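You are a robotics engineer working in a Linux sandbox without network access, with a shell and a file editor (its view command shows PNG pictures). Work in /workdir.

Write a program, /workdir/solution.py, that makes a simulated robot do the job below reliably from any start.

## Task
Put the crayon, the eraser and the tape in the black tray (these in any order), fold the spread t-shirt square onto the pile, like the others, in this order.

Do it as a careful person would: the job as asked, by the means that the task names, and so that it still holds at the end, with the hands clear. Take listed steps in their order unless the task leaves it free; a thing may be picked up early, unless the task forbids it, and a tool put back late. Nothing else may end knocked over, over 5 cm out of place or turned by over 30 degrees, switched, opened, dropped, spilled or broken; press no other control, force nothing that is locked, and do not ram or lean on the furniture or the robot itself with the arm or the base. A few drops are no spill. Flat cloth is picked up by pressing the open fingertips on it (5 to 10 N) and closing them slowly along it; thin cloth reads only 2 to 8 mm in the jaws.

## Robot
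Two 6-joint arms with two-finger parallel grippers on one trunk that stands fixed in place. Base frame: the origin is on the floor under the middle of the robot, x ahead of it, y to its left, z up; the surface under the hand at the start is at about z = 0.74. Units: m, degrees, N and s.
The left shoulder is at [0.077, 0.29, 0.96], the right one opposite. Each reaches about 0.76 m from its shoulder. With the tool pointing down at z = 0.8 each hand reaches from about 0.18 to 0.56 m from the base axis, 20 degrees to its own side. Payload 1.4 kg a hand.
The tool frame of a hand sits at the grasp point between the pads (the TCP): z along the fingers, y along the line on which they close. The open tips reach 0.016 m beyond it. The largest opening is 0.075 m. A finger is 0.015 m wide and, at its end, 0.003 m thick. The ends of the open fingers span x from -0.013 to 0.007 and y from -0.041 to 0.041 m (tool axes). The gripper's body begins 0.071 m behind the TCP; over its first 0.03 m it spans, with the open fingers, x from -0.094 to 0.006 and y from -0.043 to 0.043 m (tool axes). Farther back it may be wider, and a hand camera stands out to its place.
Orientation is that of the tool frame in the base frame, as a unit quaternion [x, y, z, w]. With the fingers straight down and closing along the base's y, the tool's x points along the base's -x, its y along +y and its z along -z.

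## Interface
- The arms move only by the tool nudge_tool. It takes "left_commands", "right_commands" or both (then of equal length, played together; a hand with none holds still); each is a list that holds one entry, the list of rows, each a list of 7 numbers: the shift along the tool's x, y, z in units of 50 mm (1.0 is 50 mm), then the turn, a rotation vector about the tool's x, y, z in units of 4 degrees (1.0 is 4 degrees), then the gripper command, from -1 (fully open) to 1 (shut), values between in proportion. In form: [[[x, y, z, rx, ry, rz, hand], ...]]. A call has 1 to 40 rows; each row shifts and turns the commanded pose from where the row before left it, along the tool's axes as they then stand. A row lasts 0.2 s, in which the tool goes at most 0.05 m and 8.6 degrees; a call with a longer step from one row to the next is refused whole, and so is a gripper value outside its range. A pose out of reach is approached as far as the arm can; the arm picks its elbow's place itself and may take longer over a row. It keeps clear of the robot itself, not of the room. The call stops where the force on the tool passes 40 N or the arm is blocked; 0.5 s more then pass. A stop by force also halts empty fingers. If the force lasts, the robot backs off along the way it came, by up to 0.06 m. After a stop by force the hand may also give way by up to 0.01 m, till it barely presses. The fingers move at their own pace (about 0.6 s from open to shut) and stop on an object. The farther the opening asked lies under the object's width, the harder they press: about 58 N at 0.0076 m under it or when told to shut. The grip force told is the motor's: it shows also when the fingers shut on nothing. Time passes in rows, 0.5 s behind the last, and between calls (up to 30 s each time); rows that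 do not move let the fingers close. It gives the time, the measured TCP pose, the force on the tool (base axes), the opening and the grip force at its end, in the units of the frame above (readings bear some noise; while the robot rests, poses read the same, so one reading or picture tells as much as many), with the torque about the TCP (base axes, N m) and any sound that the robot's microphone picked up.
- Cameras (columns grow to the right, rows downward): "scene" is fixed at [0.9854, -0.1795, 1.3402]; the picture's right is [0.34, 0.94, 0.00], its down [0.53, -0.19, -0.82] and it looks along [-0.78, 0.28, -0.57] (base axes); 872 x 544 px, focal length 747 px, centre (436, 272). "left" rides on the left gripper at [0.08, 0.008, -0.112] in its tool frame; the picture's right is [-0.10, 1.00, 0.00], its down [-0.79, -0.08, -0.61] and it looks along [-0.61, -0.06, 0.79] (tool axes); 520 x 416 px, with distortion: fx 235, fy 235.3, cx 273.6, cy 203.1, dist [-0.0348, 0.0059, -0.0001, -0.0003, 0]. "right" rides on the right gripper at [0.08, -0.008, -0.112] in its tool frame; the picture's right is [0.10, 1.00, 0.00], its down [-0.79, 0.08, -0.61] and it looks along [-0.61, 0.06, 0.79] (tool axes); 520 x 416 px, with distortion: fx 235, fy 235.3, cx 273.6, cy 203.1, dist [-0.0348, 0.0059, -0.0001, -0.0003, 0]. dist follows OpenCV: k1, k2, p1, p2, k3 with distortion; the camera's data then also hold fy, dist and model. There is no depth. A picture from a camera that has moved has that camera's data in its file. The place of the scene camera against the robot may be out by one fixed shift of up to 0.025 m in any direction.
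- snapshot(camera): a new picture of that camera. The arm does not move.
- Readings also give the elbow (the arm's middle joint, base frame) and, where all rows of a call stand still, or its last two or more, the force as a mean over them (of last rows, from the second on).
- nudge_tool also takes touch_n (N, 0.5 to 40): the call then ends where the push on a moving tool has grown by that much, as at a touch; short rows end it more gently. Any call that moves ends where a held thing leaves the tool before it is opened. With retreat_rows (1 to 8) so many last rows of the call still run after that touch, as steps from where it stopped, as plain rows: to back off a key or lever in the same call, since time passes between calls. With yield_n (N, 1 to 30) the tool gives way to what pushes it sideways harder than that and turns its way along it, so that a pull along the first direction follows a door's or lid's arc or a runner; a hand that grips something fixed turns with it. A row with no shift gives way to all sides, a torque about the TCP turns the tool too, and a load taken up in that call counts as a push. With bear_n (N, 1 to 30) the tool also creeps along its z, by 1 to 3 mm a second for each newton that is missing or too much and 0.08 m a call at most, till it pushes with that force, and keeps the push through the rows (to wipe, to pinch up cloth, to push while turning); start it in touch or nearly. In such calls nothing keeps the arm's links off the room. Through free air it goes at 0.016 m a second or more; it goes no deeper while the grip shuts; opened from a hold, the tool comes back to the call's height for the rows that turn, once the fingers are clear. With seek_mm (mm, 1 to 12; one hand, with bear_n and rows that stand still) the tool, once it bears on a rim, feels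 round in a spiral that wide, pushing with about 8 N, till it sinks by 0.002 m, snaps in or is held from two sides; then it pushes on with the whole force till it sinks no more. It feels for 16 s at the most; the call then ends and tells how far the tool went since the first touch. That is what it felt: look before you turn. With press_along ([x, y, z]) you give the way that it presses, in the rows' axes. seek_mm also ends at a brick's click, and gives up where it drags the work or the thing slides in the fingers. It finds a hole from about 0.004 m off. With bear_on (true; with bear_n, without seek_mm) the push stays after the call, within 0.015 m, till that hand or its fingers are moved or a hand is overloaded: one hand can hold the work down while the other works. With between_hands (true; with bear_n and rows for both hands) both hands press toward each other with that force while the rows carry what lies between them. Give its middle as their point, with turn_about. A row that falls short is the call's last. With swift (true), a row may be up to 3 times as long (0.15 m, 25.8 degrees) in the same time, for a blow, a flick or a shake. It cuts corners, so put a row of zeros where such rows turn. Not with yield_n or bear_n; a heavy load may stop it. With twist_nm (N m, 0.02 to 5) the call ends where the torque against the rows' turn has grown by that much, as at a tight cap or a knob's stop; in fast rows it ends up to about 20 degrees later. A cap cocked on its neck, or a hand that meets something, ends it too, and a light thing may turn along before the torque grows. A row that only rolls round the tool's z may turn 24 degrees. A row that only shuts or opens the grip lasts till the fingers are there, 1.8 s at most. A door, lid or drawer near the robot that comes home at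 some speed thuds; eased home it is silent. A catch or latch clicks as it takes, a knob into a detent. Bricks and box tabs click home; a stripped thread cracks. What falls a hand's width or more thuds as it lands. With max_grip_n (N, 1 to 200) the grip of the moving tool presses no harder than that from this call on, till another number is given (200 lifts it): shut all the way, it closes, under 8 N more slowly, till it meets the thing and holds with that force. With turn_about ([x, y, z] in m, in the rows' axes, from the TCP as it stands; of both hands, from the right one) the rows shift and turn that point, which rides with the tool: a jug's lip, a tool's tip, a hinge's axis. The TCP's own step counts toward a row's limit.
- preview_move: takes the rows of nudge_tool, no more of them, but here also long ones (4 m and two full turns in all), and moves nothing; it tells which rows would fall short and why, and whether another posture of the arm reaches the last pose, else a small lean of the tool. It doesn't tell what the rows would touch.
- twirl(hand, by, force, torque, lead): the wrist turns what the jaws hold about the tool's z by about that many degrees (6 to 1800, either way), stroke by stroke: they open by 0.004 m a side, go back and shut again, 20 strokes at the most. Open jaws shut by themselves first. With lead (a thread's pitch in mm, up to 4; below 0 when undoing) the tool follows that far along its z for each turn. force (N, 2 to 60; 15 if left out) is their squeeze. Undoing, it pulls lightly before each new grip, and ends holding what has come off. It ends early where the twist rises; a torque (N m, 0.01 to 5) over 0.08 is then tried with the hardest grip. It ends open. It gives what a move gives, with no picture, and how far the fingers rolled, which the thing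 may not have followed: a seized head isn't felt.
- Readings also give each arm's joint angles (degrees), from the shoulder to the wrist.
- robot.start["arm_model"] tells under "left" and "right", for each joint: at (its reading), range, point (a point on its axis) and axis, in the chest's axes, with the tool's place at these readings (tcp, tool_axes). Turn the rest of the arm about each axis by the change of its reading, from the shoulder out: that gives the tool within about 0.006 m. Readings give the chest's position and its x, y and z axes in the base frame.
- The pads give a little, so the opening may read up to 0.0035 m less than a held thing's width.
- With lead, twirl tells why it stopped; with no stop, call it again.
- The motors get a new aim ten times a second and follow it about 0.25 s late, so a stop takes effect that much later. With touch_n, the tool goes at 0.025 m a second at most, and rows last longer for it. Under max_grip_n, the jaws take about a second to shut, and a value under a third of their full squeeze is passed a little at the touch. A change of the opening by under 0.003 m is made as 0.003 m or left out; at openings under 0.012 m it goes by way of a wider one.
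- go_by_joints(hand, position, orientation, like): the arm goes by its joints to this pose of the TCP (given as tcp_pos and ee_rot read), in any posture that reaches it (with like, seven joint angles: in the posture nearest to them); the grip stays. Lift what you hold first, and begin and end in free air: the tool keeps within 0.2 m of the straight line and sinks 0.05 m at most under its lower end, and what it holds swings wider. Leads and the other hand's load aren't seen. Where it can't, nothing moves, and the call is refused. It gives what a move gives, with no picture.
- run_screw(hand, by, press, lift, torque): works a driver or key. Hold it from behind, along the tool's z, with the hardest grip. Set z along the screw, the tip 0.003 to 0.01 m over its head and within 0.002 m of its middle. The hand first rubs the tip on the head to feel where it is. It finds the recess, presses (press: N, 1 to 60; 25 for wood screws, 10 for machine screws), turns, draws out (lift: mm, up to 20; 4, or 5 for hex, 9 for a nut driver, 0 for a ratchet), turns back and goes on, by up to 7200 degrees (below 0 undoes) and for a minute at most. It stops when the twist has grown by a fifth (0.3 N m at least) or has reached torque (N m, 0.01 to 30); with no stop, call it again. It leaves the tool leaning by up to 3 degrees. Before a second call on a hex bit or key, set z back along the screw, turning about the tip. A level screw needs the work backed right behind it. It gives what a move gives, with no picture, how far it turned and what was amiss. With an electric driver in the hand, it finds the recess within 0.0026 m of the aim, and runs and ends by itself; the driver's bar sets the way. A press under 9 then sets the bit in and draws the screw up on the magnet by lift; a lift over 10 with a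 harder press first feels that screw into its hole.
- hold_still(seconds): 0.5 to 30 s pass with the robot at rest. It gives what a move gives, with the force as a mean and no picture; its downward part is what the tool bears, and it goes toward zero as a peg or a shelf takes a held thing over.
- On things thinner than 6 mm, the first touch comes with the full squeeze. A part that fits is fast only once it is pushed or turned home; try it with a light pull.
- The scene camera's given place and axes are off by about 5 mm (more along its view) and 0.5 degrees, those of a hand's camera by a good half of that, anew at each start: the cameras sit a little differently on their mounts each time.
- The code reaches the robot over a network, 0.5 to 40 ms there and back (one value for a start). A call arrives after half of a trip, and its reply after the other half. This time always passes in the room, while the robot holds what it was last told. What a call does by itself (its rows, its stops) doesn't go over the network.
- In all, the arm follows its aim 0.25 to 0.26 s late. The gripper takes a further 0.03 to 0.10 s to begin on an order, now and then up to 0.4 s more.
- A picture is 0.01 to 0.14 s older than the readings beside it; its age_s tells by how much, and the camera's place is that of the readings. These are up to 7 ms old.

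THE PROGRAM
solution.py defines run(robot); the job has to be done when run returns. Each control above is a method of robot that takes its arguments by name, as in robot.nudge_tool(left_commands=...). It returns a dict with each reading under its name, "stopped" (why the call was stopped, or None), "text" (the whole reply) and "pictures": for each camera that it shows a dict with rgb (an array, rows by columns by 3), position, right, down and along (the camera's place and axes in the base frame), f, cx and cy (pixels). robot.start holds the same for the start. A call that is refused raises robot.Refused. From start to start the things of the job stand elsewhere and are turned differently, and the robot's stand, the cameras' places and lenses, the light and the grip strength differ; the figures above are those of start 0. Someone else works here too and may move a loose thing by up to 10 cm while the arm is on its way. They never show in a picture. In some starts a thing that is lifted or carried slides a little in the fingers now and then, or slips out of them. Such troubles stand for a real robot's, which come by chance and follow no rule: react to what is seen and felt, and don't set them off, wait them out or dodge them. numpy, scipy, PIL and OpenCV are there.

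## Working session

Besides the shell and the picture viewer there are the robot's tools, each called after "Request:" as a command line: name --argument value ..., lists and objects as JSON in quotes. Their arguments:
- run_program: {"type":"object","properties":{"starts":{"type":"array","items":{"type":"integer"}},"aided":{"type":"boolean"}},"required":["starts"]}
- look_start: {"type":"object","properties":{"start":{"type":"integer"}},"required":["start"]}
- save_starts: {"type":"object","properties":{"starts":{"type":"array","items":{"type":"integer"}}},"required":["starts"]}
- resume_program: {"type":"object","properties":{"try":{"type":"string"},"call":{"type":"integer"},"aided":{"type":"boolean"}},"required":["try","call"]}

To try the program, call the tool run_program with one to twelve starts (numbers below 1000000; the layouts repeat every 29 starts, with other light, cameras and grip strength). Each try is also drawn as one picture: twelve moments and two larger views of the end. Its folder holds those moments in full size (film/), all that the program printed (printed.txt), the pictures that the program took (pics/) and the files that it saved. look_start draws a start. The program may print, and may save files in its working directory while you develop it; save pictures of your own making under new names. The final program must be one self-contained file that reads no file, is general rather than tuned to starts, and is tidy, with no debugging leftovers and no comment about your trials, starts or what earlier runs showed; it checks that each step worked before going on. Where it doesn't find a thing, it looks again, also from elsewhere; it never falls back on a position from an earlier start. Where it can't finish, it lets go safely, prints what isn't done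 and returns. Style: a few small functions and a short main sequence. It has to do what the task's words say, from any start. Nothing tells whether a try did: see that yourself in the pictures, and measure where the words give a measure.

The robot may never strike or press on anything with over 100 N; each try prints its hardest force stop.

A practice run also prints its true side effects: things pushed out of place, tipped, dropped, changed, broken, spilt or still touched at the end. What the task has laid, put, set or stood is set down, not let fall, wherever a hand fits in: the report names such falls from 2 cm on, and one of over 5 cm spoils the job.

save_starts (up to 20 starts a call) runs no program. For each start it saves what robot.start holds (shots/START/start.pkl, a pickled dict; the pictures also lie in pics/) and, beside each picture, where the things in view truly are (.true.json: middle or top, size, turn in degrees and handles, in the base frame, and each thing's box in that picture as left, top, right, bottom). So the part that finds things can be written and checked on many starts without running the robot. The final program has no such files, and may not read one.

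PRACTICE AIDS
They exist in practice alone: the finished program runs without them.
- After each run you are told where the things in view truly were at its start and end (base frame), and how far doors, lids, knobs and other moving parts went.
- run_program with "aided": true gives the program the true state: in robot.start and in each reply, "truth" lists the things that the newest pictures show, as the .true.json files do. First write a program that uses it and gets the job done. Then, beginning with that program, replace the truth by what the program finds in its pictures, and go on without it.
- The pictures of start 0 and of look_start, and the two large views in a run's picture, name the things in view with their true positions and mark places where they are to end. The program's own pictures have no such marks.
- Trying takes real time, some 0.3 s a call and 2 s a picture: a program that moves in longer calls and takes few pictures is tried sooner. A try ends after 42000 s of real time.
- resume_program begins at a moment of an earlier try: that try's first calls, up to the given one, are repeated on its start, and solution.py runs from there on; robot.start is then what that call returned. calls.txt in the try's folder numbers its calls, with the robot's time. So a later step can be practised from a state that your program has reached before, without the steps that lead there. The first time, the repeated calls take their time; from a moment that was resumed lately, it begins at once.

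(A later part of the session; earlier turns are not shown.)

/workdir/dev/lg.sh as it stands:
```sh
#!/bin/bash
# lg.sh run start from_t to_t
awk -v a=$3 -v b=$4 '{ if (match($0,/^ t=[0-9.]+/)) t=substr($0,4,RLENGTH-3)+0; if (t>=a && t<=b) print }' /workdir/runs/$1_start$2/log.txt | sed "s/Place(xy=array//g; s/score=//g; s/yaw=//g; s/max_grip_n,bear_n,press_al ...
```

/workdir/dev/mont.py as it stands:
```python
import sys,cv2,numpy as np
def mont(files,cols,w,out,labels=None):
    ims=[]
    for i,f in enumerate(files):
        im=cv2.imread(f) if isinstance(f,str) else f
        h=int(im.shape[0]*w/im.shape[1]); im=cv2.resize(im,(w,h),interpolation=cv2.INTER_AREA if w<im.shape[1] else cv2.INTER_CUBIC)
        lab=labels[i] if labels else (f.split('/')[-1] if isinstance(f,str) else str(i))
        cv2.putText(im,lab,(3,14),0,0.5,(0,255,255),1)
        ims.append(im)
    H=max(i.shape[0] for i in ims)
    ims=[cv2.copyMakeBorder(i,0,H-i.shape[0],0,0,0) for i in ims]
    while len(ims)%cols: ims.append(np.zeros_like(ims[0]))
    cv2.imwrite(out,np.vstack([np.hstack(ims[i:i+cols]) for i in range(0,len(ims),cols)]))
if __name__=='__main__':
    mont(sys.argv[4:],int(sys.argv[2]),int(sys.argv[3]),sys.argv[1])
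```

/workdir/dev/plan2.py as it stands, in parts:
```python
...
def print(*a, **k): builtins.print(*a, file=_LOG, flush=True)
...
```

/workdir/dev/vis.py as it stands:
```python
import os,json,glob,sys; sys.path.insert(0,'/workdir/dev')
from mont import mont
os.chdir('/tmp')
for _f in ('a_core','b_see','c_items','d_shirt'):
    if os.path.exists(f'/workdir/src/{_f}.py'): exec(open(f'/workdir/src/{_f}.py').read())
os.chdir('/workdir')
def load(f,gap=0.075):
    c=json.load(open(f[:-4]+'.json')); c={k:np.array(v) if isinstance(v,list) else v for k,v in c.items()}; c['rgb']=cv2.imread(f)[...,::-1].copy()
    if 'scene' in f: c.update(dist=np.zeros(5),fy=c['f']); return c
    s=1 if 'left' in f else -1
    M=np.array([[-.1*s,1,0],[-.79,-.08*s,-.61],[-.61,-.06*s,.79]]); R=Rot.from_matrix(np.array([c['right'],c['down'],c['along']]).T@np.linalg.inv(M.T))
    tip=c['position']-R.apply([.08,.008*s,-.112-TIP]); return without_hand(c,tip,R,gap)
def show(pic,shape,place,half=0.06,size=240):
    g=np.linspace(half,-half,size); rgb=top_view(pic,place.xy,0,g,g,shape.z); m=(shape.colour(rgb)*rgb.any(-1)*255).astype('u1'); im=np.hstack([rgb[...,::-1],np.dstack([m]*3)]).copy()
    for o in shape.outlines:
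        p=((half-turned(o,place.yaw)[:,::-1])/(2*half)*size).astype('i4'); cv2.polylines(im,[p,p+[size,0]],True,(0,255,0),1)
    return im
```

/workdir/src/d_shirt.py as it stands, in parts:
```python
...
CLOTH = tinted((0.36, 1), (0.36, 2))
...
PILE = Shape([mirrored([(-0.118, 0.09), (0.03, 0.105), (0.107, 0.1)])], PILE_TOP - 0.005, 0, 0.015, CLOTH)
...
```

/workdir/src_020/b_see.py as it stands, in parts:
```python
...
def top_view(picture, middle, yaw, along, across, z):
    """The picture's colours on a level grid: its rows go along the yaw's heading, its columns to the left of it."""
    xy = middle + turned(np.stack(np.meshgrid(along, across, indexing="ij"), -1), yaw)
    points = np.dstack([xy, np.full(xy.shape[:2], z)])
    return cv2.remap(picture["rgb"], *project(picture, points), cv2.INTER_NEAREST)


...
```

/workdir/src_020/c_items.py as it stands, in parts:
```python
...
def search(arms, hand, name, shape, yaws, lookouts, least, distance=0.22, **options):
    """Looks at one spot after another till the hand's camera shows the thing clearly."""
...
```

Request:
run_program --starts '[3,7,25,33,1,4,8,11,12,15,16,27]' --aided true

```text
start 3: the program ran to its end; ended at 258 s after 209 calls; force stops 0; side effects: none; picture: runs/022_start3/film.png
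truly, at the start (base frame, m): crayon middle [0.444, 0.253, 0.748], turned -62.0 degrees; black tray top [0.601, 0.337, 0.744], turned -87.0 degrees; eraser middle [0.284, 0.27, 0.748], turned -165.0 degrees; tape middle [0.521, 0.226, 0.749], turned -116.0 degrees; orange t-shirt middle [0.504, -0.07, 0.742], its own corners (two of the hem, then the upper outer ends) [[0.244, 0.112, 0.742], [0.244, -0.252, 0.743], [0.631, -0.345, 0.743], [0.631, 0.204, 0.743]], the middle of its top edge [0.728, -0.07, 0.742], 100% lying open; folded orange t-shirt middle [0.382, -0.386, 0.771], turned -89.0 degrees; folded orange t-shirt middle [0.379, -0.383, 0.75], turned -91.0 degrees; tray middle [0.601, 0.337, 0.754], turned -87.0 degrees
truly, at the end (base frame, m): crayon middle [0.637, 0.321, 0.752], turned 8.0 degrees; black tray top [0.606, 0.338, 0.744], turned -87.0 degrees; eraser middle [0.641, 0.357, 0.752], turned -171.0 degrees; tape middle [0.571, 0.342, 0.753], turned -97.0 degrees; orange t-shirt middle [0.369, -0.4, 0.795], its own corners (two of the hem, then the upper outer ends) [[0.472, -0.331, 0.797], [0.451, -0.45, 0.794], [0.438, -0.408, 0.792], [0.463, -0.412, 0.786]], the middle of its top edge [0.493, -0.413, 0.783], 30% lying open; folded orange t-shirt middle [0.382, -0.401, 0.771], turned -90.0 degrees; folded orange t-shirt middle [0.378, -0.401, 0.75], turned -91.0 degrees; tray middle [0.606, 0.338, 0.754], turned -87.0 degrees

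start 7: the program ran to its end; ended at 227 s after 191 calls; force stops 0; side effects: none; picture: runs/022_start7/film.png
truly, at the start (base frame, m): crayon middle [0.289, 0.051, 0.748], turned -62.0 degrees; black tray top [0.44, 0.189, 0.744], turned -76.0 degrees; eraser middle [0.3, 0.157, 0.748], turned -176.0 degrees; tape middle [0.41, 0.003, 0.749], turned -97.0 degrees; orange t-shirt middle [0.454, -0.22, 0.742], its own corners (two of the hem, then the upper outer ends) [[0.194, -0.038, 0.742], [0.194, -0.402, 0.743], [0.581, -0.495, 0.743], [0.581, 0.054, 0.743]], the middle of its top edge [0.678, -0.22, 0.742], 100% lying open; tray middle [0.44, 0.189, 0.754], turned -76.0 degrees; folded orange t-shirt middle [0.332, -0.536, 0.771], turned -89.0 degrees; folded orange t-shirt middle [0.329, -0.533, 0.75], turned -91.0 degrees
truly, at the end (base frame, m): crayon middle [0.474, 0.171, 0.752], turned 14.0 degrees; black tray top [0.44, 0.189, 0.744], turned -76.0 degrees; eraser middle [0.475, 0.209, 0.752], turned -166.0 degrees; tape middle [0.404, 0.187, 0.753], turned -46.0 degrees; orange t-shirt middle [0.306, -0.531, 0.794], its own corners (two of the hem, then the upper outer ends) [[0.429, -0.462, 0.769], [0.379, -0.619, 0.789], [0.357, -0.516, 0.789], [0.373, -0.58, 0.794]], the middle of its top edge [0.42, -0.586, 0.783], 29% lying open; folded orange t-shirt middle [0.312, -0.55, 0.771], turned -101.0 degrees; folded orange t-shirt middle [0.31, -0.551, 0.75], turned -100.0 degrees; tray middle [0.44, 0.189, 0.754], turned -76.0 degrees

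start 25: the program ran to its end; ended at 237 s after 188 calls; force stops 0; side effects: none; picture: runs/022_start25/film.png
truly, at the start (base frame, m): crayon middle [0.266, 0.076, 0.748], turned -107.0 degrees; black tray top [0.563, 0.236, 0.744], turned -126.0 degrees; eraser middle [0.378, 0.114, 0.748], turned -147.0 degrees; tape middle [0.484, 0.086, 0.749], turned -121.0 degrees; orange t-shirt middle [0.504, -0.17, 0.742], its own corners (two of the hem, then the upper outer ends) [[0.244, 0.012, 0.742], [0.244, -0.352, 0.743], [0.631, -0.445, 0.743], [0.631, 0.104, 0.743]], the middle of its top edge [0.728, -0.17, 0.742], 100% lying open; tray middle [0.563, 0.236, 0.754], turned -126.0 degrees; folded orange t-shirt middle [0.382, -0.486, 0.771], turned -89.0 degrees; folded orange t-shirt middle [0.379, -0.483, 0.75], turned -91.0 degrees
truly, at the end (base frame, m): crayon middle [0.576, 0.201, 0.752], turned -35.0 degrees; black tray top [0.565, 0.236, 0.744], turned -126.0 degrees; eraser middle [0.613, 0.227, 0.752], turned 147.0 degrees; tape middle [0.546, 0.261, 0.753], turned -130.0 degrees; orange t-shirt middle [0.358, -0.506, 0.793], its own corners (two of the hem, then the upper outer ends) [[0.457, -0.397, 0.79], [0.433, -0.586, 0.783], [0.405, -0.5, 0.788], [0.434, -0.536, 0.792]], the middle of its top edge [0.488, -0.498, 0.783], 30% lying open; folded orange t-shirt middle [0.401, -0.487, 0.771], turned -90.0 degrees; folded orange t-shirt middle [0.399, -0.489, 0.75], turned -93.0 degrees; tray middle [0.565, 0.236, 0.754], turned -126.0 degrees

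start 33: the program ran to its end; ended at 227 s after 179 calls; force stops 0; side effects: none; picture: runs/022_start33/film.png
truly, at the start (base frame, m): crayon middle [0.344, 0.127, 0.748], turned -107.0 degrees; black tray top [0.508, 0.267, 0.744], turned -81.0 degrees; eraser middle [0.313, 0.224, 0.748], turned 27.0 degrees; tape middle [0.453, 0.153, 0.749], turned -86.0 degrees; orange t-shirt middle [0.504, -0.12, 0.742], its own corners (two of the hem, then the upper outer ends) [[0.244, 0.062, 0.742], [0.244, -0.302, 0.743], [0.631, -0.395, 0.743], [0.631, 0.154, 0.743]], the middle of its top edge [0.728, -0.12, 0.742], 100% lying open; tray middle [0.508, 0.267, 0.754], turned -81.0 degrees; folded orange t-shirt middle [0.382, -0.436, 0.771], turned -89.0 degrees; folded orange t-shirt middle [0.379, -0.433, 0.75], turned -91.0 degrees
truly, at the end (base frame, m): crayon middle [0.538, 0.246, 0.752], turned 12.0 degrees; black tray top [0.508, 0.267, 0.744], turned -81.0 degrees; eraser middle [0.545, 0.29, 0.752], turned 12.0 degrees; tape middle [0.473, 0.267, 0.753], turned -61.0 degrees; orange t-shirt middle [0.367, -0.452, 0.795], its own corners (two of the hem, then the upper outer ends) [[0.481, -0.415, 0.79], [0.451, -0.508, 0.791], [0.429, -0.468, 0.791], [0.452, -0.464, 0.788]], the middle of its top edge [0.489, -0.464, 0.783], 30% lying open; folded orange t-shirt middle [0.389, -0.444, 0.771], turned -94.0 degrees; folded orange t-shirt middle [0.385, -0.449, 0.75], turned -95.0 degrees; tray middle [0.508, 0.267, 0.754], turned -81.0 degrees

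start 1: the program ran to its end; ended at 252 s after 207 calls; force stops 0; side effects: none; picture: runs/022_start1/film.png
truly, at the start (base frame, m): crayon middle [0.198, 0.061, 0.748], turned -98.0 degrees; black tray top [0.484, 0.238, 0.744], turned -89.0 degrees; eraser middle [0.331, 0.209, 0.748], turned 115.0 degrees; tape middle [0.434, 0.126, 0.749], turned -74.0 degrees; orange t-shirt middle [0.454, -0.17, 0.742], its own corners (two of the hem, then the upper outer ends) [[0.194, 0.012, 0.742], [0.194, -0.352, 0.743], [0.581, -0.445, 0.743], [0.581, 0.104, 0.743]], the middle of its top edge [0.678, -0.17, 0.742], 100% lying open; tray middle [0.484, 0.238, 0.754], turned -89.0 degrees
truly, at the end (base frame, m): crayon middle [0.511, 0.216, 0.752], turned 3.0 degrees; black tray top [0.484, 0.238, 0.744], turned -89.0 degrees; eraser middle [0.52, 0.255, 0.752], turned -177.0 degrees; tape middle [0.451, 0.254, 0.753], turned -39.0 degrees; orange t-shirt middle [0.31, -0.503, 0.791], its own corners (two of the hem, then the upper outer ends) [[0.403, -0.424, 0.793], [0.398, -0.56, 0.788], [0.373, -0.492, 0.787], [0.393, -0.526, 0.789]], the middle of its top edge [0.435, -0.526, 0.784], 31% lying open; folded orange t-shirt middle [0.339, -0.497, 0.771], turned -95.0 degrees; folded orange t-shirt middle [0.335, -0.503, 0.75], turned -95.0 degrees; tray middle [0.484, 0.238, 0.754], turned -89.0 degrees

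start 4: the program ran to its end; ended at 219 s after 175 calls; force stops 0; side effects: none; picture: runs/022_start4/film.png
truly, at the start (base frame, m): crayon middle [0.344, 0.127, 0.748], turned -107.0 degrees; black tray top [0.508, 0.267, 0.744], turned -81.0 degrees; eraser middle [0.313, 0.224, 0.748], turned 27.0 degrees; tape middle [0.453, 0.153, 0.749], turned -86.0 degrees; orange t-shirt middle [0.504, -0.12, 0.742], its own corners (two of the hem, then the upper outer ends) [[0.244, 0.062, 0.742], [0.244, -0.302, 0.743], [0.631, -0.394, 0.743], [0.631, 0.154, 0.743]], the middle of its top edge [0.728, -0.12, 0.742], 100% lying open; tray middle [0.508, 0.267, 0.754], turned -81.0 degrees
truly, at the end (base frame, m): crayon middle [0.541, 0.251, 0.752], turned 11.0 degrees; black tray top [0.508, 0.267, 0.744], turned -81.0 degrees; eraser middle [0.544, 0.292, 0.752], turned 10.0 degrees; tape middle [0.471, 0.27, 0.753], turned -60.0 degrees; orange t-shirt middle [0.371, -0.455, 0.796], its own corners (two of the hem, then the upper outer ends) [[0.48, -0.376, 0.79], [0.454, -0.509, 0.789], [0.411, -0.462, 0.79], [0.446, -0.471, 0.793]], the middle of its top edge [0.496, -0.467, 0.783], 31% lying open; folded orange t-shirt middle [0.389, -0.447, 0.771], turned -94.0 degrees; folded orange t-shirt middle [0.385, -0.452, 0.75], turned -95.0 degrees; tray middle [0.508, 0.267, 0.754], turned -81.0 degrees

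start 8: the program ran to its end; ended at 224 s after 179 calls; force stops 0; side effects: none; picture: runs/022_start8/film.png
truly, at the start (base frame, m): crayon middle [0.333, 0.077, 0.748], turned -97.0 degrees; black tray top [0.562, 0.222, 0.744], turned -80.0 degrees; eraser middle [0.421, 0.216, 0.748], turned -120.0 degrees; tape middle [0.517, 0.081, 0.749], turned -66.0 degrees; orange t-shirt middle [0.554, -0.17, 0.742], its own corners (two of the hem, then the upper outer ends) [[0.294, 0.012, 0.742], [0.294, -0.352, 0.743], [0.681, -0.445, 0.743], [0.681, 0.104, 0.743]], the middle of its top edge [0.778, -0.17, 0.742], 100% lying open; tray middle [0.562, 0.222, 0.754], turned -80.0 degrees; folded orange t-shirt middle [0.432, -0.486, 0.771], turned -89.0 degrees; folded orange t-shirt middle [0.429, -0.483, 0.75], turned -91.0 degrees
truly, at the end (base frame, m): crayon middle [0.592, 0.204, 0.752], turned 11.0 degrees; black tray top [0.563, 0.222, 0.744], turned -80.0 degrees; eraser middle [0.598, 0.248, 0.752], turned -169.0 degrees; tape middle [0.523, 0.22, 0.753], turned -19.0 degrees; orange t-shirt middle [0.413, -0.497, 0.795], its own corners (two of the hem, then the upper outer ends) [[0.514, -0.481, 0.783], [0.491, -0.541, 0.792], [0.454, -0.503, 0.787], [0.516, -0.485, 0.784]], the middle of its top edge [0.536, -0.51, 0.783], 29% lying open; folded orange t-shirt middle [0.438, -0.494, 0.771], turned -92.0 degrees; folded orange t-shirt middle [0.436, -0.494, 0.75], turned -93.0 degrees; tray middle [0.563, 0.222, 0.754], turned -80.0 degrees

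start 11: the program ran to its end; ended at 241 s after 187 calls; force stops 0; side effects: none; picture: runs/022_start11/film.png
truly, at the start (base frame, m): crayon middle [0.271, 0.13, 0.748], turned -84.0 degrees; black tray top [0.46, 0.307, 0.744], turned -77.0 degrees; eraser middle [0.349, 0.142, 0.748], turned -94.0 degrees; tape middle [0.435, 0.153, 0.749], turned -104.0 degrees; orange t-shirt middle [0.454, -0.12, 0.742], its own corners (two of the hem, then the upper outer ends) [[0.194, 0.062, 0.742], [0.194, -0.302, 0.743], [0.581, -0.395, 0.743], [0.581, 0.154, 0.743]], the middle of its top edge [0.678, -0.12, 0.742], 100% lying open; tray middle [0.46, 0.307, 0.754], turned -77.0 degrees; folded orange t-shirt middle [0.332, -0.436, 0.771], turned -89.0 degrees
truly, at the end (base frame, m): crayon middle [0.493, 0.295, 0.752], turned 15.0 degrees; black tray top [0.46, 0.307, 0.744], turned -77.0 degrees; eraser middle [0.491, 0.331, 0.752], turned 13.0 degrees; tape middle [0.419, 0.309, 0.753], turned -71.0 degrees; orange t-shirt middle [0.302, -0.459, 0.795], its own corners (two of the hem, then the upper outer ends) [[0.43, -0.383, 0.79], [0.387, -0.496, 0.791], [0.37, -0.469, 0.788], [0.374, -0.502, 0.805]], the middle of its top edge [0.423, -0.467, 0.783], 28% lying open; folded orange t-shirt middle [0.334, -0.445, 0.771], turned -94.0 degrees; folded orange t-shirt middle [0.33, -0.449, 0.75], turned -95.0 degrees; tray middle [0.46, 0.307, 0.754], turned -77.0 degrees

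start 12: the program ran to its end; ended at 210 s after 228 calls; force stops 0; side effects: none; picture: runs/022_start12/film.png
truly, at the start (base frame, m): crayon middle [0.376, -0.001, 0.748], turned -108.0 degrees; black tray top [0.54, 0.136, 0.744], turned -105.0 degrees; eraser middle [0.307, -0.046, 0.748], turned 179.0 degrees; tape middle [0.448, -0.011, 0.749], turned -74.0 degrees; orange t-shirt middle [0.504, -0.27, 0.742], its own corners (two of the hem, then the upper outer ends) [[0.244, -0.088, 0.742], [0.244, -0.452, 0.743], [0.631, -0.545, 0.743], [0.631, 0.004, 0.743]], the middle of its top edge [0.728, -0.27, 0.742], 100% lying open; tray middle [0.54, 0.136, 0.754], turned -105.0 degrees
truly, at the end (base frame, m): crayon middle [0.376, -0.001, 0.748], turned -108.0 degrees; black tray top [0.54, 0.136, 0.744], turned -105.0 degrees; eraser middle [0.307, -0.046, 0.748], turned 179.0 degrees; tape middle [0.507, 0.147, 0.753], turned -42.0 degrees; orange t-shirt middle [0.504, -0.27, 0.742], its own corners (two of the hem, then the upper outer ends) [[0.244, -0.088, 0.742], [0.244, -0.452, 0.743], [0.631, -0.545, 0.743], [0.631, 0.004, 0.743]], the middle of its top edge [0.728, -0.27, 0.742], 100% lying open; folded orange t-shirt middle [0.382, -0.586, 0.771], turned -89.0 degrees; folded orange t-shirt middle [0.379, -0.583, 0.75], turned -91.0 degrees; tray middle [0.54, 0.136, 0.754], turned -105.0 degrees
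Not done: putting the crayon, the eraser and the tape in the tray; folding the t-shirt neatly onto the pile (eraser and crayon could not be put in the tray)

start 15: the program ran to its end; ended at 219 s after 180 calls; force stops 0; side effects: none; picture: runs/022_start15/film.png
truly, at the start (base frame, m): crayon middle [0.328, 0.24, 0.748], turned 160.0 degrees; black tray top [0.511, 0.328, 0.744], turned -69.0 degrees; eraser middle [0.334, 0.153, 0.748], turned -112.0 degrees; tape middle [0.432, 0.185, 0.749], turned -102.0 degrees; orange t-shirt middle [0.454, -0.07, 0.742], its own corners (two of the hem, then the upper outer ends) [[0.194, 0.112, 0.742], [0.194, -0.252, 0.743], [0.581, -0.345, 0.743], [0.581, 0.204, 0.743]], the middle of its top edge [0.678, -0.07, 0.742], 100% lying open; tray middle [0.511, 0.328, 0.754], turned -69.0 degrees; folded orange t-shirt middle [0.332, -0.386, 0.771], turned -89.0 degrees; folded orange t-shirt middle [0.329, -0.383, 0.75], turned -91.0 degrees
truly, at the end (base frame, m): crayon middle [0.543, 0.315, 0.752], turned -156.0 degrees; black tray top [0.511, 0.328, 0.744], turned -69.0 degrees; eraser middle [0.536, 0.358, 0.752], turned 22.0 degrees; tape middle [0.474, 0.322, 0.753], turned -65.0 degrees; orange t-shirt middle [0.323, -0.411, 0.793], its own corners (two of the hem, then the upper outer ends) [[0.44, -0.322, 0.783], [0.411, -0.467, 0.796], [0.389, -0.457, 0.797], [0.393, -0.436, 0.79]], the middle of its top edge [0.45, -0.423, 0.782], 32% lying open; folded orange t-shirt middle [0.33, -0.412, 0.771], turned -92.0 degrees; folded orange t-shirt middle [0.327, -0.411, 0.75], turned -92.0 degrees; tray middle [0.511, 0.328, 0.754], turned -69.0 degrees

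start 16: the program ran to its end; ended at 244 s after 199 calls; force stops 0; side effects: none; picture: runs/022_start16/film.png
truly, at the start (base frame, m): crayon middle [0.29, 0.028, 0.748], turned 165.0 degrees; black tray top [0.58, 0.157, 0.744], turned -115.0 degrees; eraser middle [0.32, 0.114, 0.748], turned -61.0 degrees; tape middle [0.436, -0.004, 0.749], turned -85.0 degrees; orange t-shirt middle [0.504, -0.22, 0.742], its own corners (two of the hem, then the upper outer ends) [[0.244, -0.038, 0.742], [0.244, -0.402, 0.743], [0.631, -0.495, 0.743], [0.631, 0.054, 0.743]], the middle of its top edge [0.728, -0.22, 0.742], 100% lying open; tray middle [0.58, 0.157, 0.754], turned -115.0 degrees; folded orange t-shirt middle [0.382, -0.536, 0.771], turned -89.0 degrees; folded orange t-shirt middle [0.379, -0.533, 0.75], turned -91.0 degrees
truly, at the end (base frame, m): crayon middle [0.606, 0.127, 0.752], turned 157.0 degrees; black tray top [0.579, 0.151, 0.744], turned -116.0 degrees; eraser middle [0.612, 0.165, 0.752], turned -21.0 degrees; tape middle [0.547, 0.18, 0.753], turned -49.0 degrees; orange t-shirt middle [0.357, -0.533, 0.796], its own corners (two of the hem, then the upper outer ends) [[0.474, -0.494, 0.787], [0.441, -0.603, 0.791], [0.395, -0.529, 0.787], [0.453, -0.534, 0.788]], the middle of its top edge [0.475, -0.569, 0.783], 28% lying open; folded orange t-shirt middle [0.377, -0.537, 0.771], turned -94.0 degrees; folded orange t-shirt middle [0.374, -0.541, 0.75], turned -95.0 degrees; tray middle [0.579, 0.151, 0.754], turned -116.0 degrees

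start 27: the program ran to its end; ended at 224 s after 185 calls; force stops 0; side effects: none; picture: runs/022_start27/film.png
truly, at the start (base frame, m): crayon middle [0.347, 0.144, 0.748], turned -102.0 degrees; black tray top [0.535, 0.288, 0.744], turned -81.0 degrees; eraser middle [0.394, 0.224, 0.748], turned 31.0 degrees; tape middle [0.496, 0.16, 0.749], turned -72.0 degrees; orange t-shirt middle [0.554, -0.12, 0.742], its own corners (two of the hem, then the upper outer ends) [[0.294, 0.062, 0.742], [0.294, -0.302, 0.743], [0.681, -0.395, 0.743], [0.681, 0.154, 0.743]], the middle of its top edge [0.778, -0.12, 0.742], 100% lying open; tray middle [0.535, 0.288, 0.754], turned -81.0 degrees
truly, at the end (base frame, m): crayon middle [0.568, 0.274, 0.752], turned 9.0 degrees; black tray top [0.535, 0.288, 0.744], turned -81.0 degrees; eraser middle [0.567, 0.31, 0.752], turned 10.0 degrees; tape middle [0.499, 0.289, 0.753], turned -43.0 degrees; orange t-shirt middle [0.409, -0.438, 0.796], its own corners (two of the hem, then the upper outer ends) [[0.515, -0.387, 0.787], [0.505, -0.485, 0.791], [0.452, -0.444, 0.788], [0.494, -0.447, 0.797]], the middle of its top edge [0.527, -0.451, 0.783], 28% lying open; folded orange t-shirt middle [0.434, -0.437, 0.771], turned -89.0 degrees; folded orange t-shirt middle [0.432, -0.438, 0.75], turned -91.0 degrees; tray middle [0.535, 0.288, 0.754], turned -81.0 degrees
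```

```bash
cd /workdir; python3 dev/end.py 022 | cut -c1-130; cat > dev/meas.py <<'E'
import re,ast,sys,glob,numpy as np
for run in sys.argv[1:]:
  for d in sorted(glob.glob(f'/workdir/runs/{run}_start*'),key=lambda d:int(d.split('start')[1])):
    P={};M=[];T=[];tips={};dr=None
    for l in open(d+'/log.txt'):
        m=re.match(r" t=\S+ (\w) n=(\d+) tip=\[(.*?)\]",l)
        if m: tips[m[1]]=np.array(m[3].split(),float)
        if 'TRUTH drape' in l: dr=dict(tips)
        m=re.match(r"   TRUTH (\w+) pile (\[.*\]) (.*)",l)
        if m: P.setdefault(m[1],[]).append(np.r_[ast.literal_eval(m[2])[:2],float(m[3])+90])
        if l.startswith('measured'): M.append(np.array([a.split(',') for a in re.findall(r"array\(\[(.*?)\]\)",l)],float))
        m=re.match(r"   TRUTH laid shirt (.*)",l)
        if m: S=ast.literal_eval(m[1])
    if not M: continue
    out='%2s'%d.split('start')[1]
    def rel(q,p):
        a=np.radians(p[2]); return ((q-p[:2])@np.array([[np.cos(a),-np.sin(a)],[np.sin(a),np.cos(a)]])*1000).round().astype(int).tolist()
    for k,m in (('strip',M[0]),('pushed',M[1]),('end',M[-1])):
        if k in P: out+=f' {k} {rel(m,P[k][0])}'
    if 'pushed' in P and dr:
        p=P['pushed'][0]; C=np.array(S['corners'])[:,:2]; C=C[np.argsort(C[:,0])]
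        out+=f" | at {p.round(3).tolist()} hand {rel((dr['l']+dr['r'])[:2]/2,p)} near {rel(C[:2].mean(0),p)} neck {rel(np.array(S['neck'][:2]),p)}"
        if 'laid' in P: out+=f" moved {((P['laid'][0]-p)*[1000,1000,1]).round().tolist()}"
    print(out)
E
python3 dev/meas.py 022; dev/lg.sh 022 12 25 62 190
```

```text
1 nearL,nearR,farL,farR [[-128, 96], [-137, -107], [82, 109], [80, -127]] neck [98, -21] own [[59, 78], [64, -57], [33, 8], [56, -
3 nearL,nearR,farL,farR [[-116, 96], [-129, -87], [93, 126], [94, -116]] neck [111, -13] own [[91, 71], [68, -50], [56, -8], [82, 
4 nearL,nearR,farL,farR [[-120, 89], [-120, -115], [99, 107], [94, -117]] neck [109, -13] own [[86, 77], [69, -57], [23, -12], [60
7 nearL,nearR,farL,farR [[-110, 110], [-122, -67], [116, 109], [101, -98]] neck [113, -15] own [[98, 109], [80, -55], [38, 42], [6
8 nearL,nearR,farL,farR [[-126, 84], [-135, -102], [75, 125], [88, -113]] neck [100, -13] own [[76, 17], [55, -45], [17, -8], [80,
11 nearL,nearR,farL,farR [[-127, 86], [-142, -110], [94, 87], [68, -132]] neck [94, -14] own [[91, 68], [58, -46], [38, -20], [47,
15 nearL,nearR,farL,farR [[-111, 102], [-125, -83], [104, 117], [84, -126]] neck [120, -6] own [[106, 96], [83, -52], [61, -43], [
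16 nearL,nearR,farL,farR [[-118, 103], [-132, -89], [88, 120], [95, -99]] neck [100, -26] own [[94, 49], [68, -62], [17, 9], [75, 
25 nearL,nearR,farL,farR [[-142, 81], [-153, -110], [80, 102], [69, -131]] neck [86, -10] own [[56, 90], [32, -98], [3, -12], [33,
27 nearL,nearR,farL,farR [[-131, 86], [-143, -88], [81, 116], [81, -115]] neck [93, -16] own [[82, 48], [71, -49], [19, -7], [60, 
33 nearL,nearR,farL,farR [[-126, 91], [-138, -99], [93, 109], [83, -123]] neck [101, -10] own [[91, 36], [67, -58], [42, -20], [65
 1 strip [[98, -11], [-83, -7]] pushed [[96, -12], [-83, -1]] end [[91, -4], [-104, -14]] | at [0.349, -0.31, -2.0] hand [-122, 0] near [-133, -6] neck [98, -21] moved [0.0, 0.0, 0.0]
 3 strip [[102, -11], [-79, -11]] pushed [[101, -10], [-80, -2]] end [[103, 6], [-88, -7]] | at [0.383, -0.301, 2.0] hand [-116, -2] near [-122, 5] neck [111, -13] moved [0.0, 0.0, 0.0]
 4 strip [[101, -9], [-78, -8]] pushed [[102, -9], [-79, -6]] end [[103, -1], [-85, -29]] | at [0.395, -0.31, -2.0] hand [-115, -6] near [-120, -13] neck [109, -13] moved [0.0, 0.0, 0.0]
 7 strip [[104, -18], [-77, -14]] pushed [[103, -8], [-78, 7]] end [[111, -15], [-76, 6]] | at [0.331, -0.301, 0.0] hand [-105, 8] near [-116, 22] neck [113, -15] moved [0.0, 0.0, 0.0]
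 8 strip [[92, -8], [-87, -6]] pushed [[93, -8], [-86, -8]] end [[83, -18], [-102, -6]] | at [0.445, -0.311, 1.0] hand [-125, -8] near [-130, -9] neck [100, -13] moved [0.0, 0.0, 0.0]
11 strip [[94, -4], [-87, -10]] pushed [[96, -15], [-83, -6]] end [[85, -20], [-108, -19]] | at [0.349, -0.312, -2.0] hand [-122, -5] near [-135, -12] neck [94, -14] moved [0.0, 0.0, 0.0]
15 strip [[106, -20], [-73, -12]] pushed [[104, -14], [-74, 1]] end [[114, -2], [-75, -9]] | at [0.333, -0.301, 0.0] hand [-105, 3] near [-118, 10] neck [120, -6] moved [0.0, 0.0, 0.0]
16 strip [[98, -9], [-79, 1]] pushed [[99, -5], [-80, 4]] end [[94, 5], [-91, 9]] | at [0.387, -0.304, 2.0] hand [-119, 5] near [-125, 7] neck [100, -26] moved [0.0, 0.0, 0.0]
25 strip [[84, -1], [-93, 4]] pushed [[88, -8], [-89, -6]] end [[75, -3], [-124, -10]] | at [0.405, -0.321, -4.0] hand [-132, -7] near [-147, -14] neck [86, -10] moved [0.0, 0.0, 0.0]
27 strip [[98, -1], [-83, 0]] pushed [[98, -3], [-83, 3]] end [[87, 2], [-99, 4]] | at [0.429, -0.305, 4.0] hand [-121, 4] near [-137, -1] neck [93, -16] moved [0.0, 0.0, 0.0]
33 strip [[96, -6], [-83, -7]] pushed [[97, -7], [-84, -2]] end [[90, 1], [-99, -12]] | at [0.396, -0.311, -2.0] hand [-120, -2] near [-132, -4] neck [101, -10] moved [0.0, 0.0, 0.0]
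 t=25.2 l n=1 tip=[0.5073 0.1425 0.7947] err=[ 0.2 -0.9 0.7] F=[-6.0, 1.6, -0.2] op=0.0464 gf=11.4 
 t=27.6 l n=5 tip=[0.5056 0.1436 0.7525] err=[-1.6 0.2 3.5] F=[0.4, -0.9, 4.9] op=0.0464 gf=11.2 touch_n
 t=28.3 l n=1 tip=[0.5056 0.1436 0.7525] err=[-1.6 0.2 3.5] F=[0.8, -0.7, 4.8] op=0.0464 gf=11.4 touch_n
 t=29.7 l n=1 tip=[0.5055 0.1427 0.7533] err=[-1.6 -0.7 4.3] F=[0.8, -0.3, 1.6] op=0.0554 gf=0.1 
 t=31.0 l n=4 tip=[0.5058 0.1427 0.8068] err=[-1.3 -0.7 -2.2] F=[-2.8, 1.5, -0.7] op=0.0554 gf=0.1 
 t=32.4 l n=4 tip=[0.4887 0.1237 0.9495] err=[-0.4 -0.3 -3. ] F=[1.3, 0.2, -2.0] op=0.075 gf=0.1 
search tray [0.546 0.124] ([0.546, 0.122]), 168.0, 0.7663)
 t=34.8 l n=1 tip=[0.5055 0.126 0.9361] err=[ 0.8 -0.4 0.5] F=[-8.3, 3.3, -2.3] op=0.075 gf=0.1 
over tray ([0.544, 0.124]), 166.0, 0.7653)
in tray {'tape': ([0.51 , 0.136]), 0.0, 0.8364), 'eraser': ([0.524, 0.142]), 90.0, 0.1022), 'crayon': ([0.578, 0.14 ]), 0.0, 5.3527e-05)} ['eraser', 'crayon']
 t=37.6 l n=3 tip=[0.4008 0.151 0.9582] err=[ 0.8 1. -1.8] F=[4.5, -2.4, 0.8] op=0.075 gf=0.1 
search eraser [0.4 0.15] ([ 0.312, -0.056]), 0.0, 0.8799)
 t=40.5 l n=6 tip=[ 0.3102 -0.0542 0.8605] err=[-1.8 1.8 2.5] F=[-3.6, 4.8, -0.6] op=0.075 gf=0.1 
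close ([ 0.302, -0.062]), 0.0, 0.9086) Grasp(0.0, pitch=18, back=0)
 t=42.8 l n=3 tip=[ 0.2894 -0.0598 0.7811] err=[-2.7 2.2 -1.3] F=[2.2, -3.7, -1.2] op=0.075 gf=0.0 
close ([ 0.302, -0.062]), 0.0, 0.8630) Grasp(0.0, pitch=18, back=0)
 t=44.9 l n=1 tip=[ 0.3011 -0.0613 0.7766] err=[-0.9 0.7 0.6] F=[-2.2, 3.5, 0.7] op=0.0631 gf=0.0 
 t=46.0 l n=3 tip=[ 0.3012 -0.0613 0.7641] err=[-0.8 0.7 15.1] F=[0.1, 0.1, 1.5] op=0.048 gf=0.1 touch_n
 NOTE left hand out of reach, approached as far as the arm can: row 2 (row 2: the arm would meet the robot's body; short by 0.004 m and 0.0 degrees)
 t=46.7 l n=2 tip=[ 0.3011 -0.0612 0.764 ] err=[-0.9 0.8 15. ] F=[-0.6, -0.2, 1.0] op=0.048 gf=0.1 touch_n
 NOTE left hand out of reach, approached as far as the arm can: row 1 (row 1: the arm would meet the robot's body; short by 0.008 m and 0.0 degrees)
 t=47.5 l n=2 tip=[ 0.3011 -0.0612 0.7639] err=[-0.9 0.8 14.9] F=[0.4, -0.1, 0.4] op=0.048 gf=0.1 touch_n
 NOTE left hand out of reach, approached as far as the arm can: row 1 (row 1: the arm would meet the robot's body; short by 0.007 m and 0.0 degrees)
 t=48.2 l n=2 tip=[ 0.3011 -0.0611 0.7639] err=[-0.9 0.9 14.9] F=[-0.2, -0.3, 1.8] op=0.048 gf=0.2 touch_n
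 NOTE left hand out of reach, approached as far as the arm can: row 1 (row 1: the arm would meet the robot's body; short by 0.008 m and 0.0 degrees)
 t=49.0 l n=1 tip=[ 0.3011 -0.0611 0.7638] err=[ 0. 0. -0.1] F=[-1.0, -0.3, 1.1] op=0.048 gf=0.1 
 t=49.9 l n=2 tip=[ 0.3021 -0.0629 0.7907] err=[ 0.1 -0.9 -3.3] F=[-0.1, -0.1, -1.7] op=0.048 gf=0.2 
 t=51.8 l n=7 tip=[0.4869 0.1229 0.9522] err=[-0.1 -1.1 -0.3] F=[-6.0, 2.3, -1.7] op=0.075 gf=0.0 
search tray [0.544 0.124] ([0.544, 0.122]), 168.0, 0.7629)
 t=54.5 l n=1 tip=[0.5038 0.1249 0.9353] err=[ 1.2 -1.4 -0.4] F=[-6.8, 1.8, -1.9] op=0.075 gf=0.0 
over tray ([0.544, 0.124]), 166.0, 0.7749)
in tray {'tape': ([0.512, 0.136]), 0.0, 0.8263), 'eraser': ([0.496, 0.132]), 110.0, 0.1044), 'crayon': ([0.544, 0.124]), 15.0, 1.1673e-10)} ['eraser', 'crayon']
 t=57.4 l n=3 tip=[0.3996 0.1504 0.9585] err=[-0.4 0.4 -1.5] F=[5.7, -2.7, 1.4] op=0.075 gf=0.1 
search eraser [0.4 0.15] ([ 0.312, -0.058]), 0.0, 0.9001)
 t=60.3 l n=6 tip=[ 0.3105 -0.0586 0.8574] err=[-1.5 -0.6 -0.6] F=[-4.1, 4.3, -1.8] op=0.075 gf=0.1 
close ([ 0.302, -0.062]), 0.0, 0.9039) Grasp(0.0, pitch=18, back=0)
```

View /workdir/dev/m1.png

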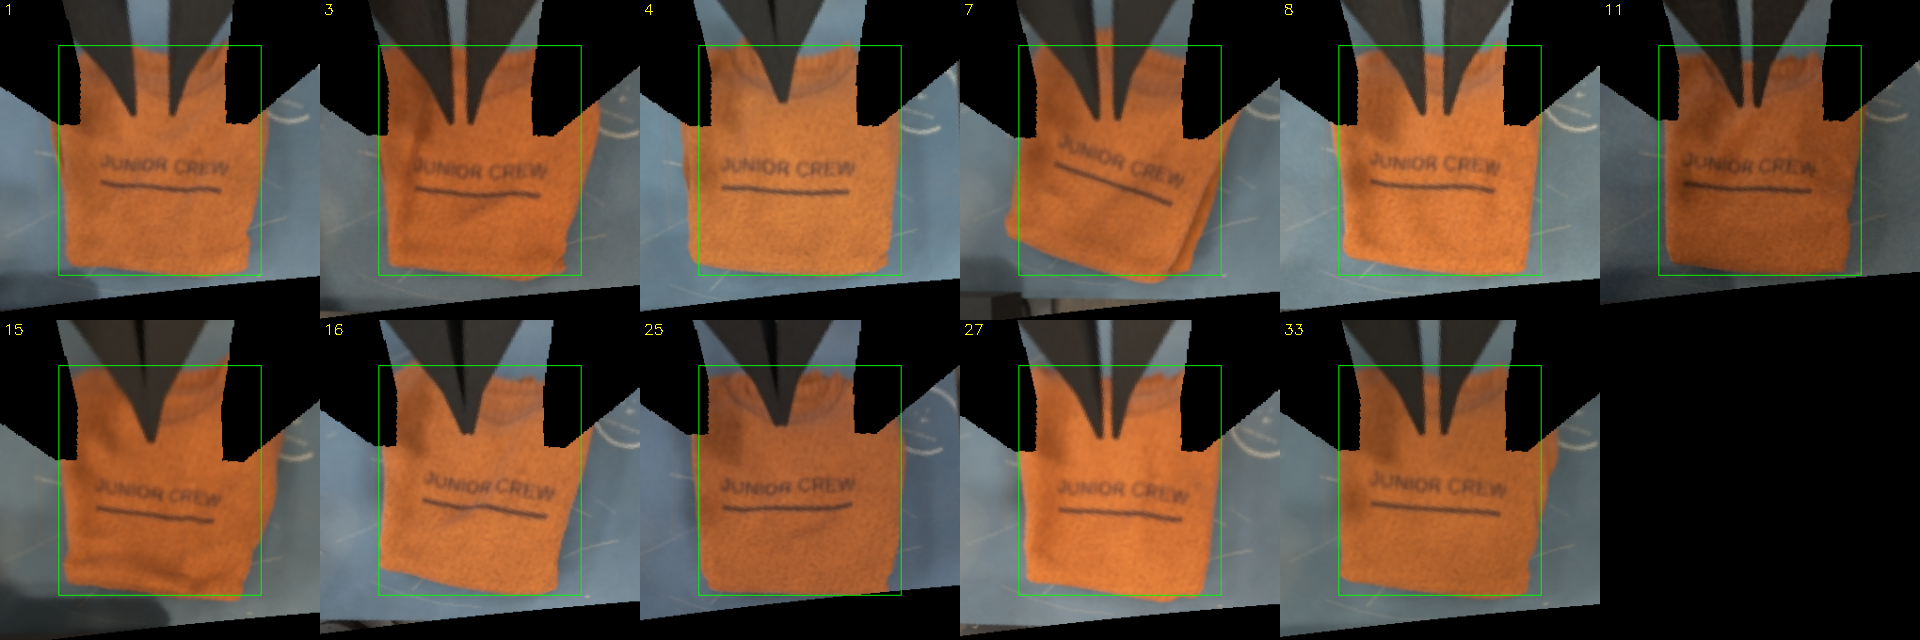

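```bash
cd /workdir; python3 dev/skew.py 022 | cut -c1-150; python3 dev/wp.py 022 | cut -c1-150; cat > dev/tmpl.py <<'E'
exec(open('/workdir/dev/vis.py').read())
import re,ast
g=np.arange(-.16,.16,.001); acc=np.zeros((len(g),)*2); cnt=acc.copy(); N=0
for d in sorted(glob.glob('runs/020_start*')+glob.glob('runs/018_start*')+glob.glob('runs/019_start*')):
    L=open(d+'/log.txt').read(); m=re.search(r"TRUTH pushed pile (\[.*\]) (.*)",L)
    if not m or abs(float(m[2])+90)>5: continue
    c=np.array(ast.literal_eval(m[1]))[:2]; yaw=float(m[2])+90
    for f in sorted(glob.glob(d+'/pics/*right.png')):
        p=json.load(open(f[:-4]+'.json')); q=np.array(p['position'])
        if abs(q[1]-(c[1]-.057))<.025 and abs(q[0]-c[0])<.04 and .945<q[2]<.965 and p['along'][1]<-.5:
            rgb=top_view(load(f),c,yaw,g,g,PILE.z); v=rgb.any(-1); acc+=CLOTH(rgb)*v; cnt+=v; N+=1; break
M=acc/np.maximum(cnt,1); print(N)
print('right edge',[(x,round(g[np.argmax(M[np.argmin(abs(g-x/1000))]>.5)]*1000)) for x in range(-110,111,10)])
print('ends',[(y,round(g[np.argmax(M[:,np.argmin(abs(g-y/1000))]>.5)]*1000),round(g[::-1][np.argmax(M[::-1,np.argmin(abs(g-y/1000))]>.5)]*1000)) for y in range(-100,-39,10)])
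E
python3 dev/tmpl.py
```

```text
022/ 1 strip yaw  -3.6 neck-farmid  11 len 476 | pinch skew  -5.8 from neck 247 lat  -2 span 110 | neck lat  -11  -13    6   -9 dz hang 3 hands yaw -5
022/ 3 strip yaw  -7.4 neck-farmid  -4 len 470 | pinch skew  -1.0 from neck 240 lat  -2 span 103 | neck lat   -2   -9   11    4 dz hang 1 hands yaw -1
022/ 4 strip yaw  -5.6 neck-farmid   6 len 475 | pinch skew  -5.3 from neck 240 lat  -5 span 117 | neck lat  -12  -22    4   -1 dz hang 3 hands yaw -3
022/ 7 strip yaw  -6.8 neck-farmid   2 len 466 | pinch skew  -2.8 from neck 242 lat  -8 span  95 | neck lat  -12  -19    4    2 dz hang 1 hands yaw -6
022/ 8 strip yaw  -4.6 neck-farmid  -5 len 466 | pinch skew  -2.5 from neck 244 lat   4 span 106 | neck lat   -2  -13  -15   -7 dz hang 2 hands yaw 1.
022/11 strip yaw  -3.8 neck-farmid  14 len 473 | pinch skew  -7.8 from neck 246 lat  -4 span 109 | neck lat   -4  -11   16    4 dz hang 10 hands yaw -
022/15 strip yaw  -7.5 neck-farmid   7 len 477 | pinch skew  -1.9 from neck 238 lat  -3 span 111 | neck lat    1    1   20   19 dz hang -1 hands yaw -
022/16 strip yaw  -6.4 neck-farmid -21 len 472 | pinch skew  -3.1 from neck 237 lat   1 span  96 | neck lat  -26  -28  -22  -17 dz hang 7 hands yaw -1
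022/25 strip yaw  -5.0 neck-farmid  15 len 473 | pinch skew  -7.5 from neck 242 lat -11 span 107 | neck lat   -3  -16    7    0 dz hang 7 hands yaw -5
022/27 strip yaw  -6.7 neck-farmid  -5 len 473 | pinch skew  -4.8 from neck 242 lat   1 span 107 | neck lat  -18  -24  -10  -11 dz hang 0 hands yaw 1.
022/33 strip yaw  -6.3 neck-farmid  -2 len 473 | pinch skew  -7.8 from neck 238 lat  -6 span 111 | neck lat   -6  -14    4   -0 dz hang 6 hands yaw -4
[[ 1.    0.44 -0.72  0.19  0.13]
 [ 0.44  1.   -0.23 -0.09 -0.46]
 [-0.72 -0.23  1.   -0.24 -0.23]
 [ 0.19 -0.09 -0.24  1.    0.82]
 [ 0.13 -0.46 -0.23  0.82  1.  ]]
[ -4.6  -3.2   3.5 -15.3  -1.4] [2.3 4.2 3.2 7.5 9.1]
t1 moved [0. 0. 0.] R (x+60 y223 z8 F11 dx+2 op5.7) L (x+78 y332 z8 F12 dx+3 op5.7)
t3 moved [0. 0. 0.] R (x+41 y215 z10 F15 dx+4 op5.7) L (x+56 y317 z12 F13 dx+3 op6.2)
t4 moved [0. 0. 0.] R (x+26 y220 z8 F8 dx+2 op5.7) L (x+48 y335 z11 F14 dx+4 op5.9)
t7 moved [0. 0. 0.] R (x+81 y217 z11 F18 dx+3 op6.0) L (x+97 y310 z12 F12 dx+4 op5.8)
t8 moved [0. 0. 0.] R (x+29 y236 z8 F4 dx+2 op6.7) L (x+42 y341 z12 F16 dx-0 op5.5)
11 moved [0. 0. 0.] R (x+57 y230 z5 F6 dx+2 op5.9) L (x+79 y337 z10 F8 dx+2 op5.9)
15 moved [0. 0. 0.] R (x+82 y216 z11 F24 dx+4 op5.1) L (x+100 y326 z12 F14 dx+4 op5.4)
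16 moved [0. 0. 0.] R (x+36 y221 z8 F12 dx+0 op5.7) L (x+52 y316 z15 F22 dx+2 op6.0)
25 moved [0. 0. 0.] R (x+10 y234 z3 F6 dx+2 op5.7) L (x+33 y339 z11 F15 dx+4 op6.3)
27 moved [0. 0. 0.] R (x+38 y228 z8 F12 dx+1 op6.1) L (x+60 y333 z12 F15 dx+3 op6.8)
33 moved [0. 0. 0.] R (x+27 y224 z8 F10 dx+2 op6.1) L (x+54 y332 z12 F8 dx+5 op5.3)
30
right edge [(-110, -84), (-100, -96), (-90, -96), (-80, -98), (-70, -100), (-60, -101), (-50, -103), (-40, -104), (-30, -104), (-20, -106), (-10, -106), (0, -106), (10, -107), (20, -107), (30, -106), (40, -106), (50, -107), (60, -107), (70, -105), (80, -106), (90, -98), (100, -91), (110, -160)]
ends [(-100, -72, 89), (-90, -108, 101), (-80, -111, 104), (-70, -112, 104), (-60, -113, 104), (-50, -116, 97), (-40, -59, 103)]
```

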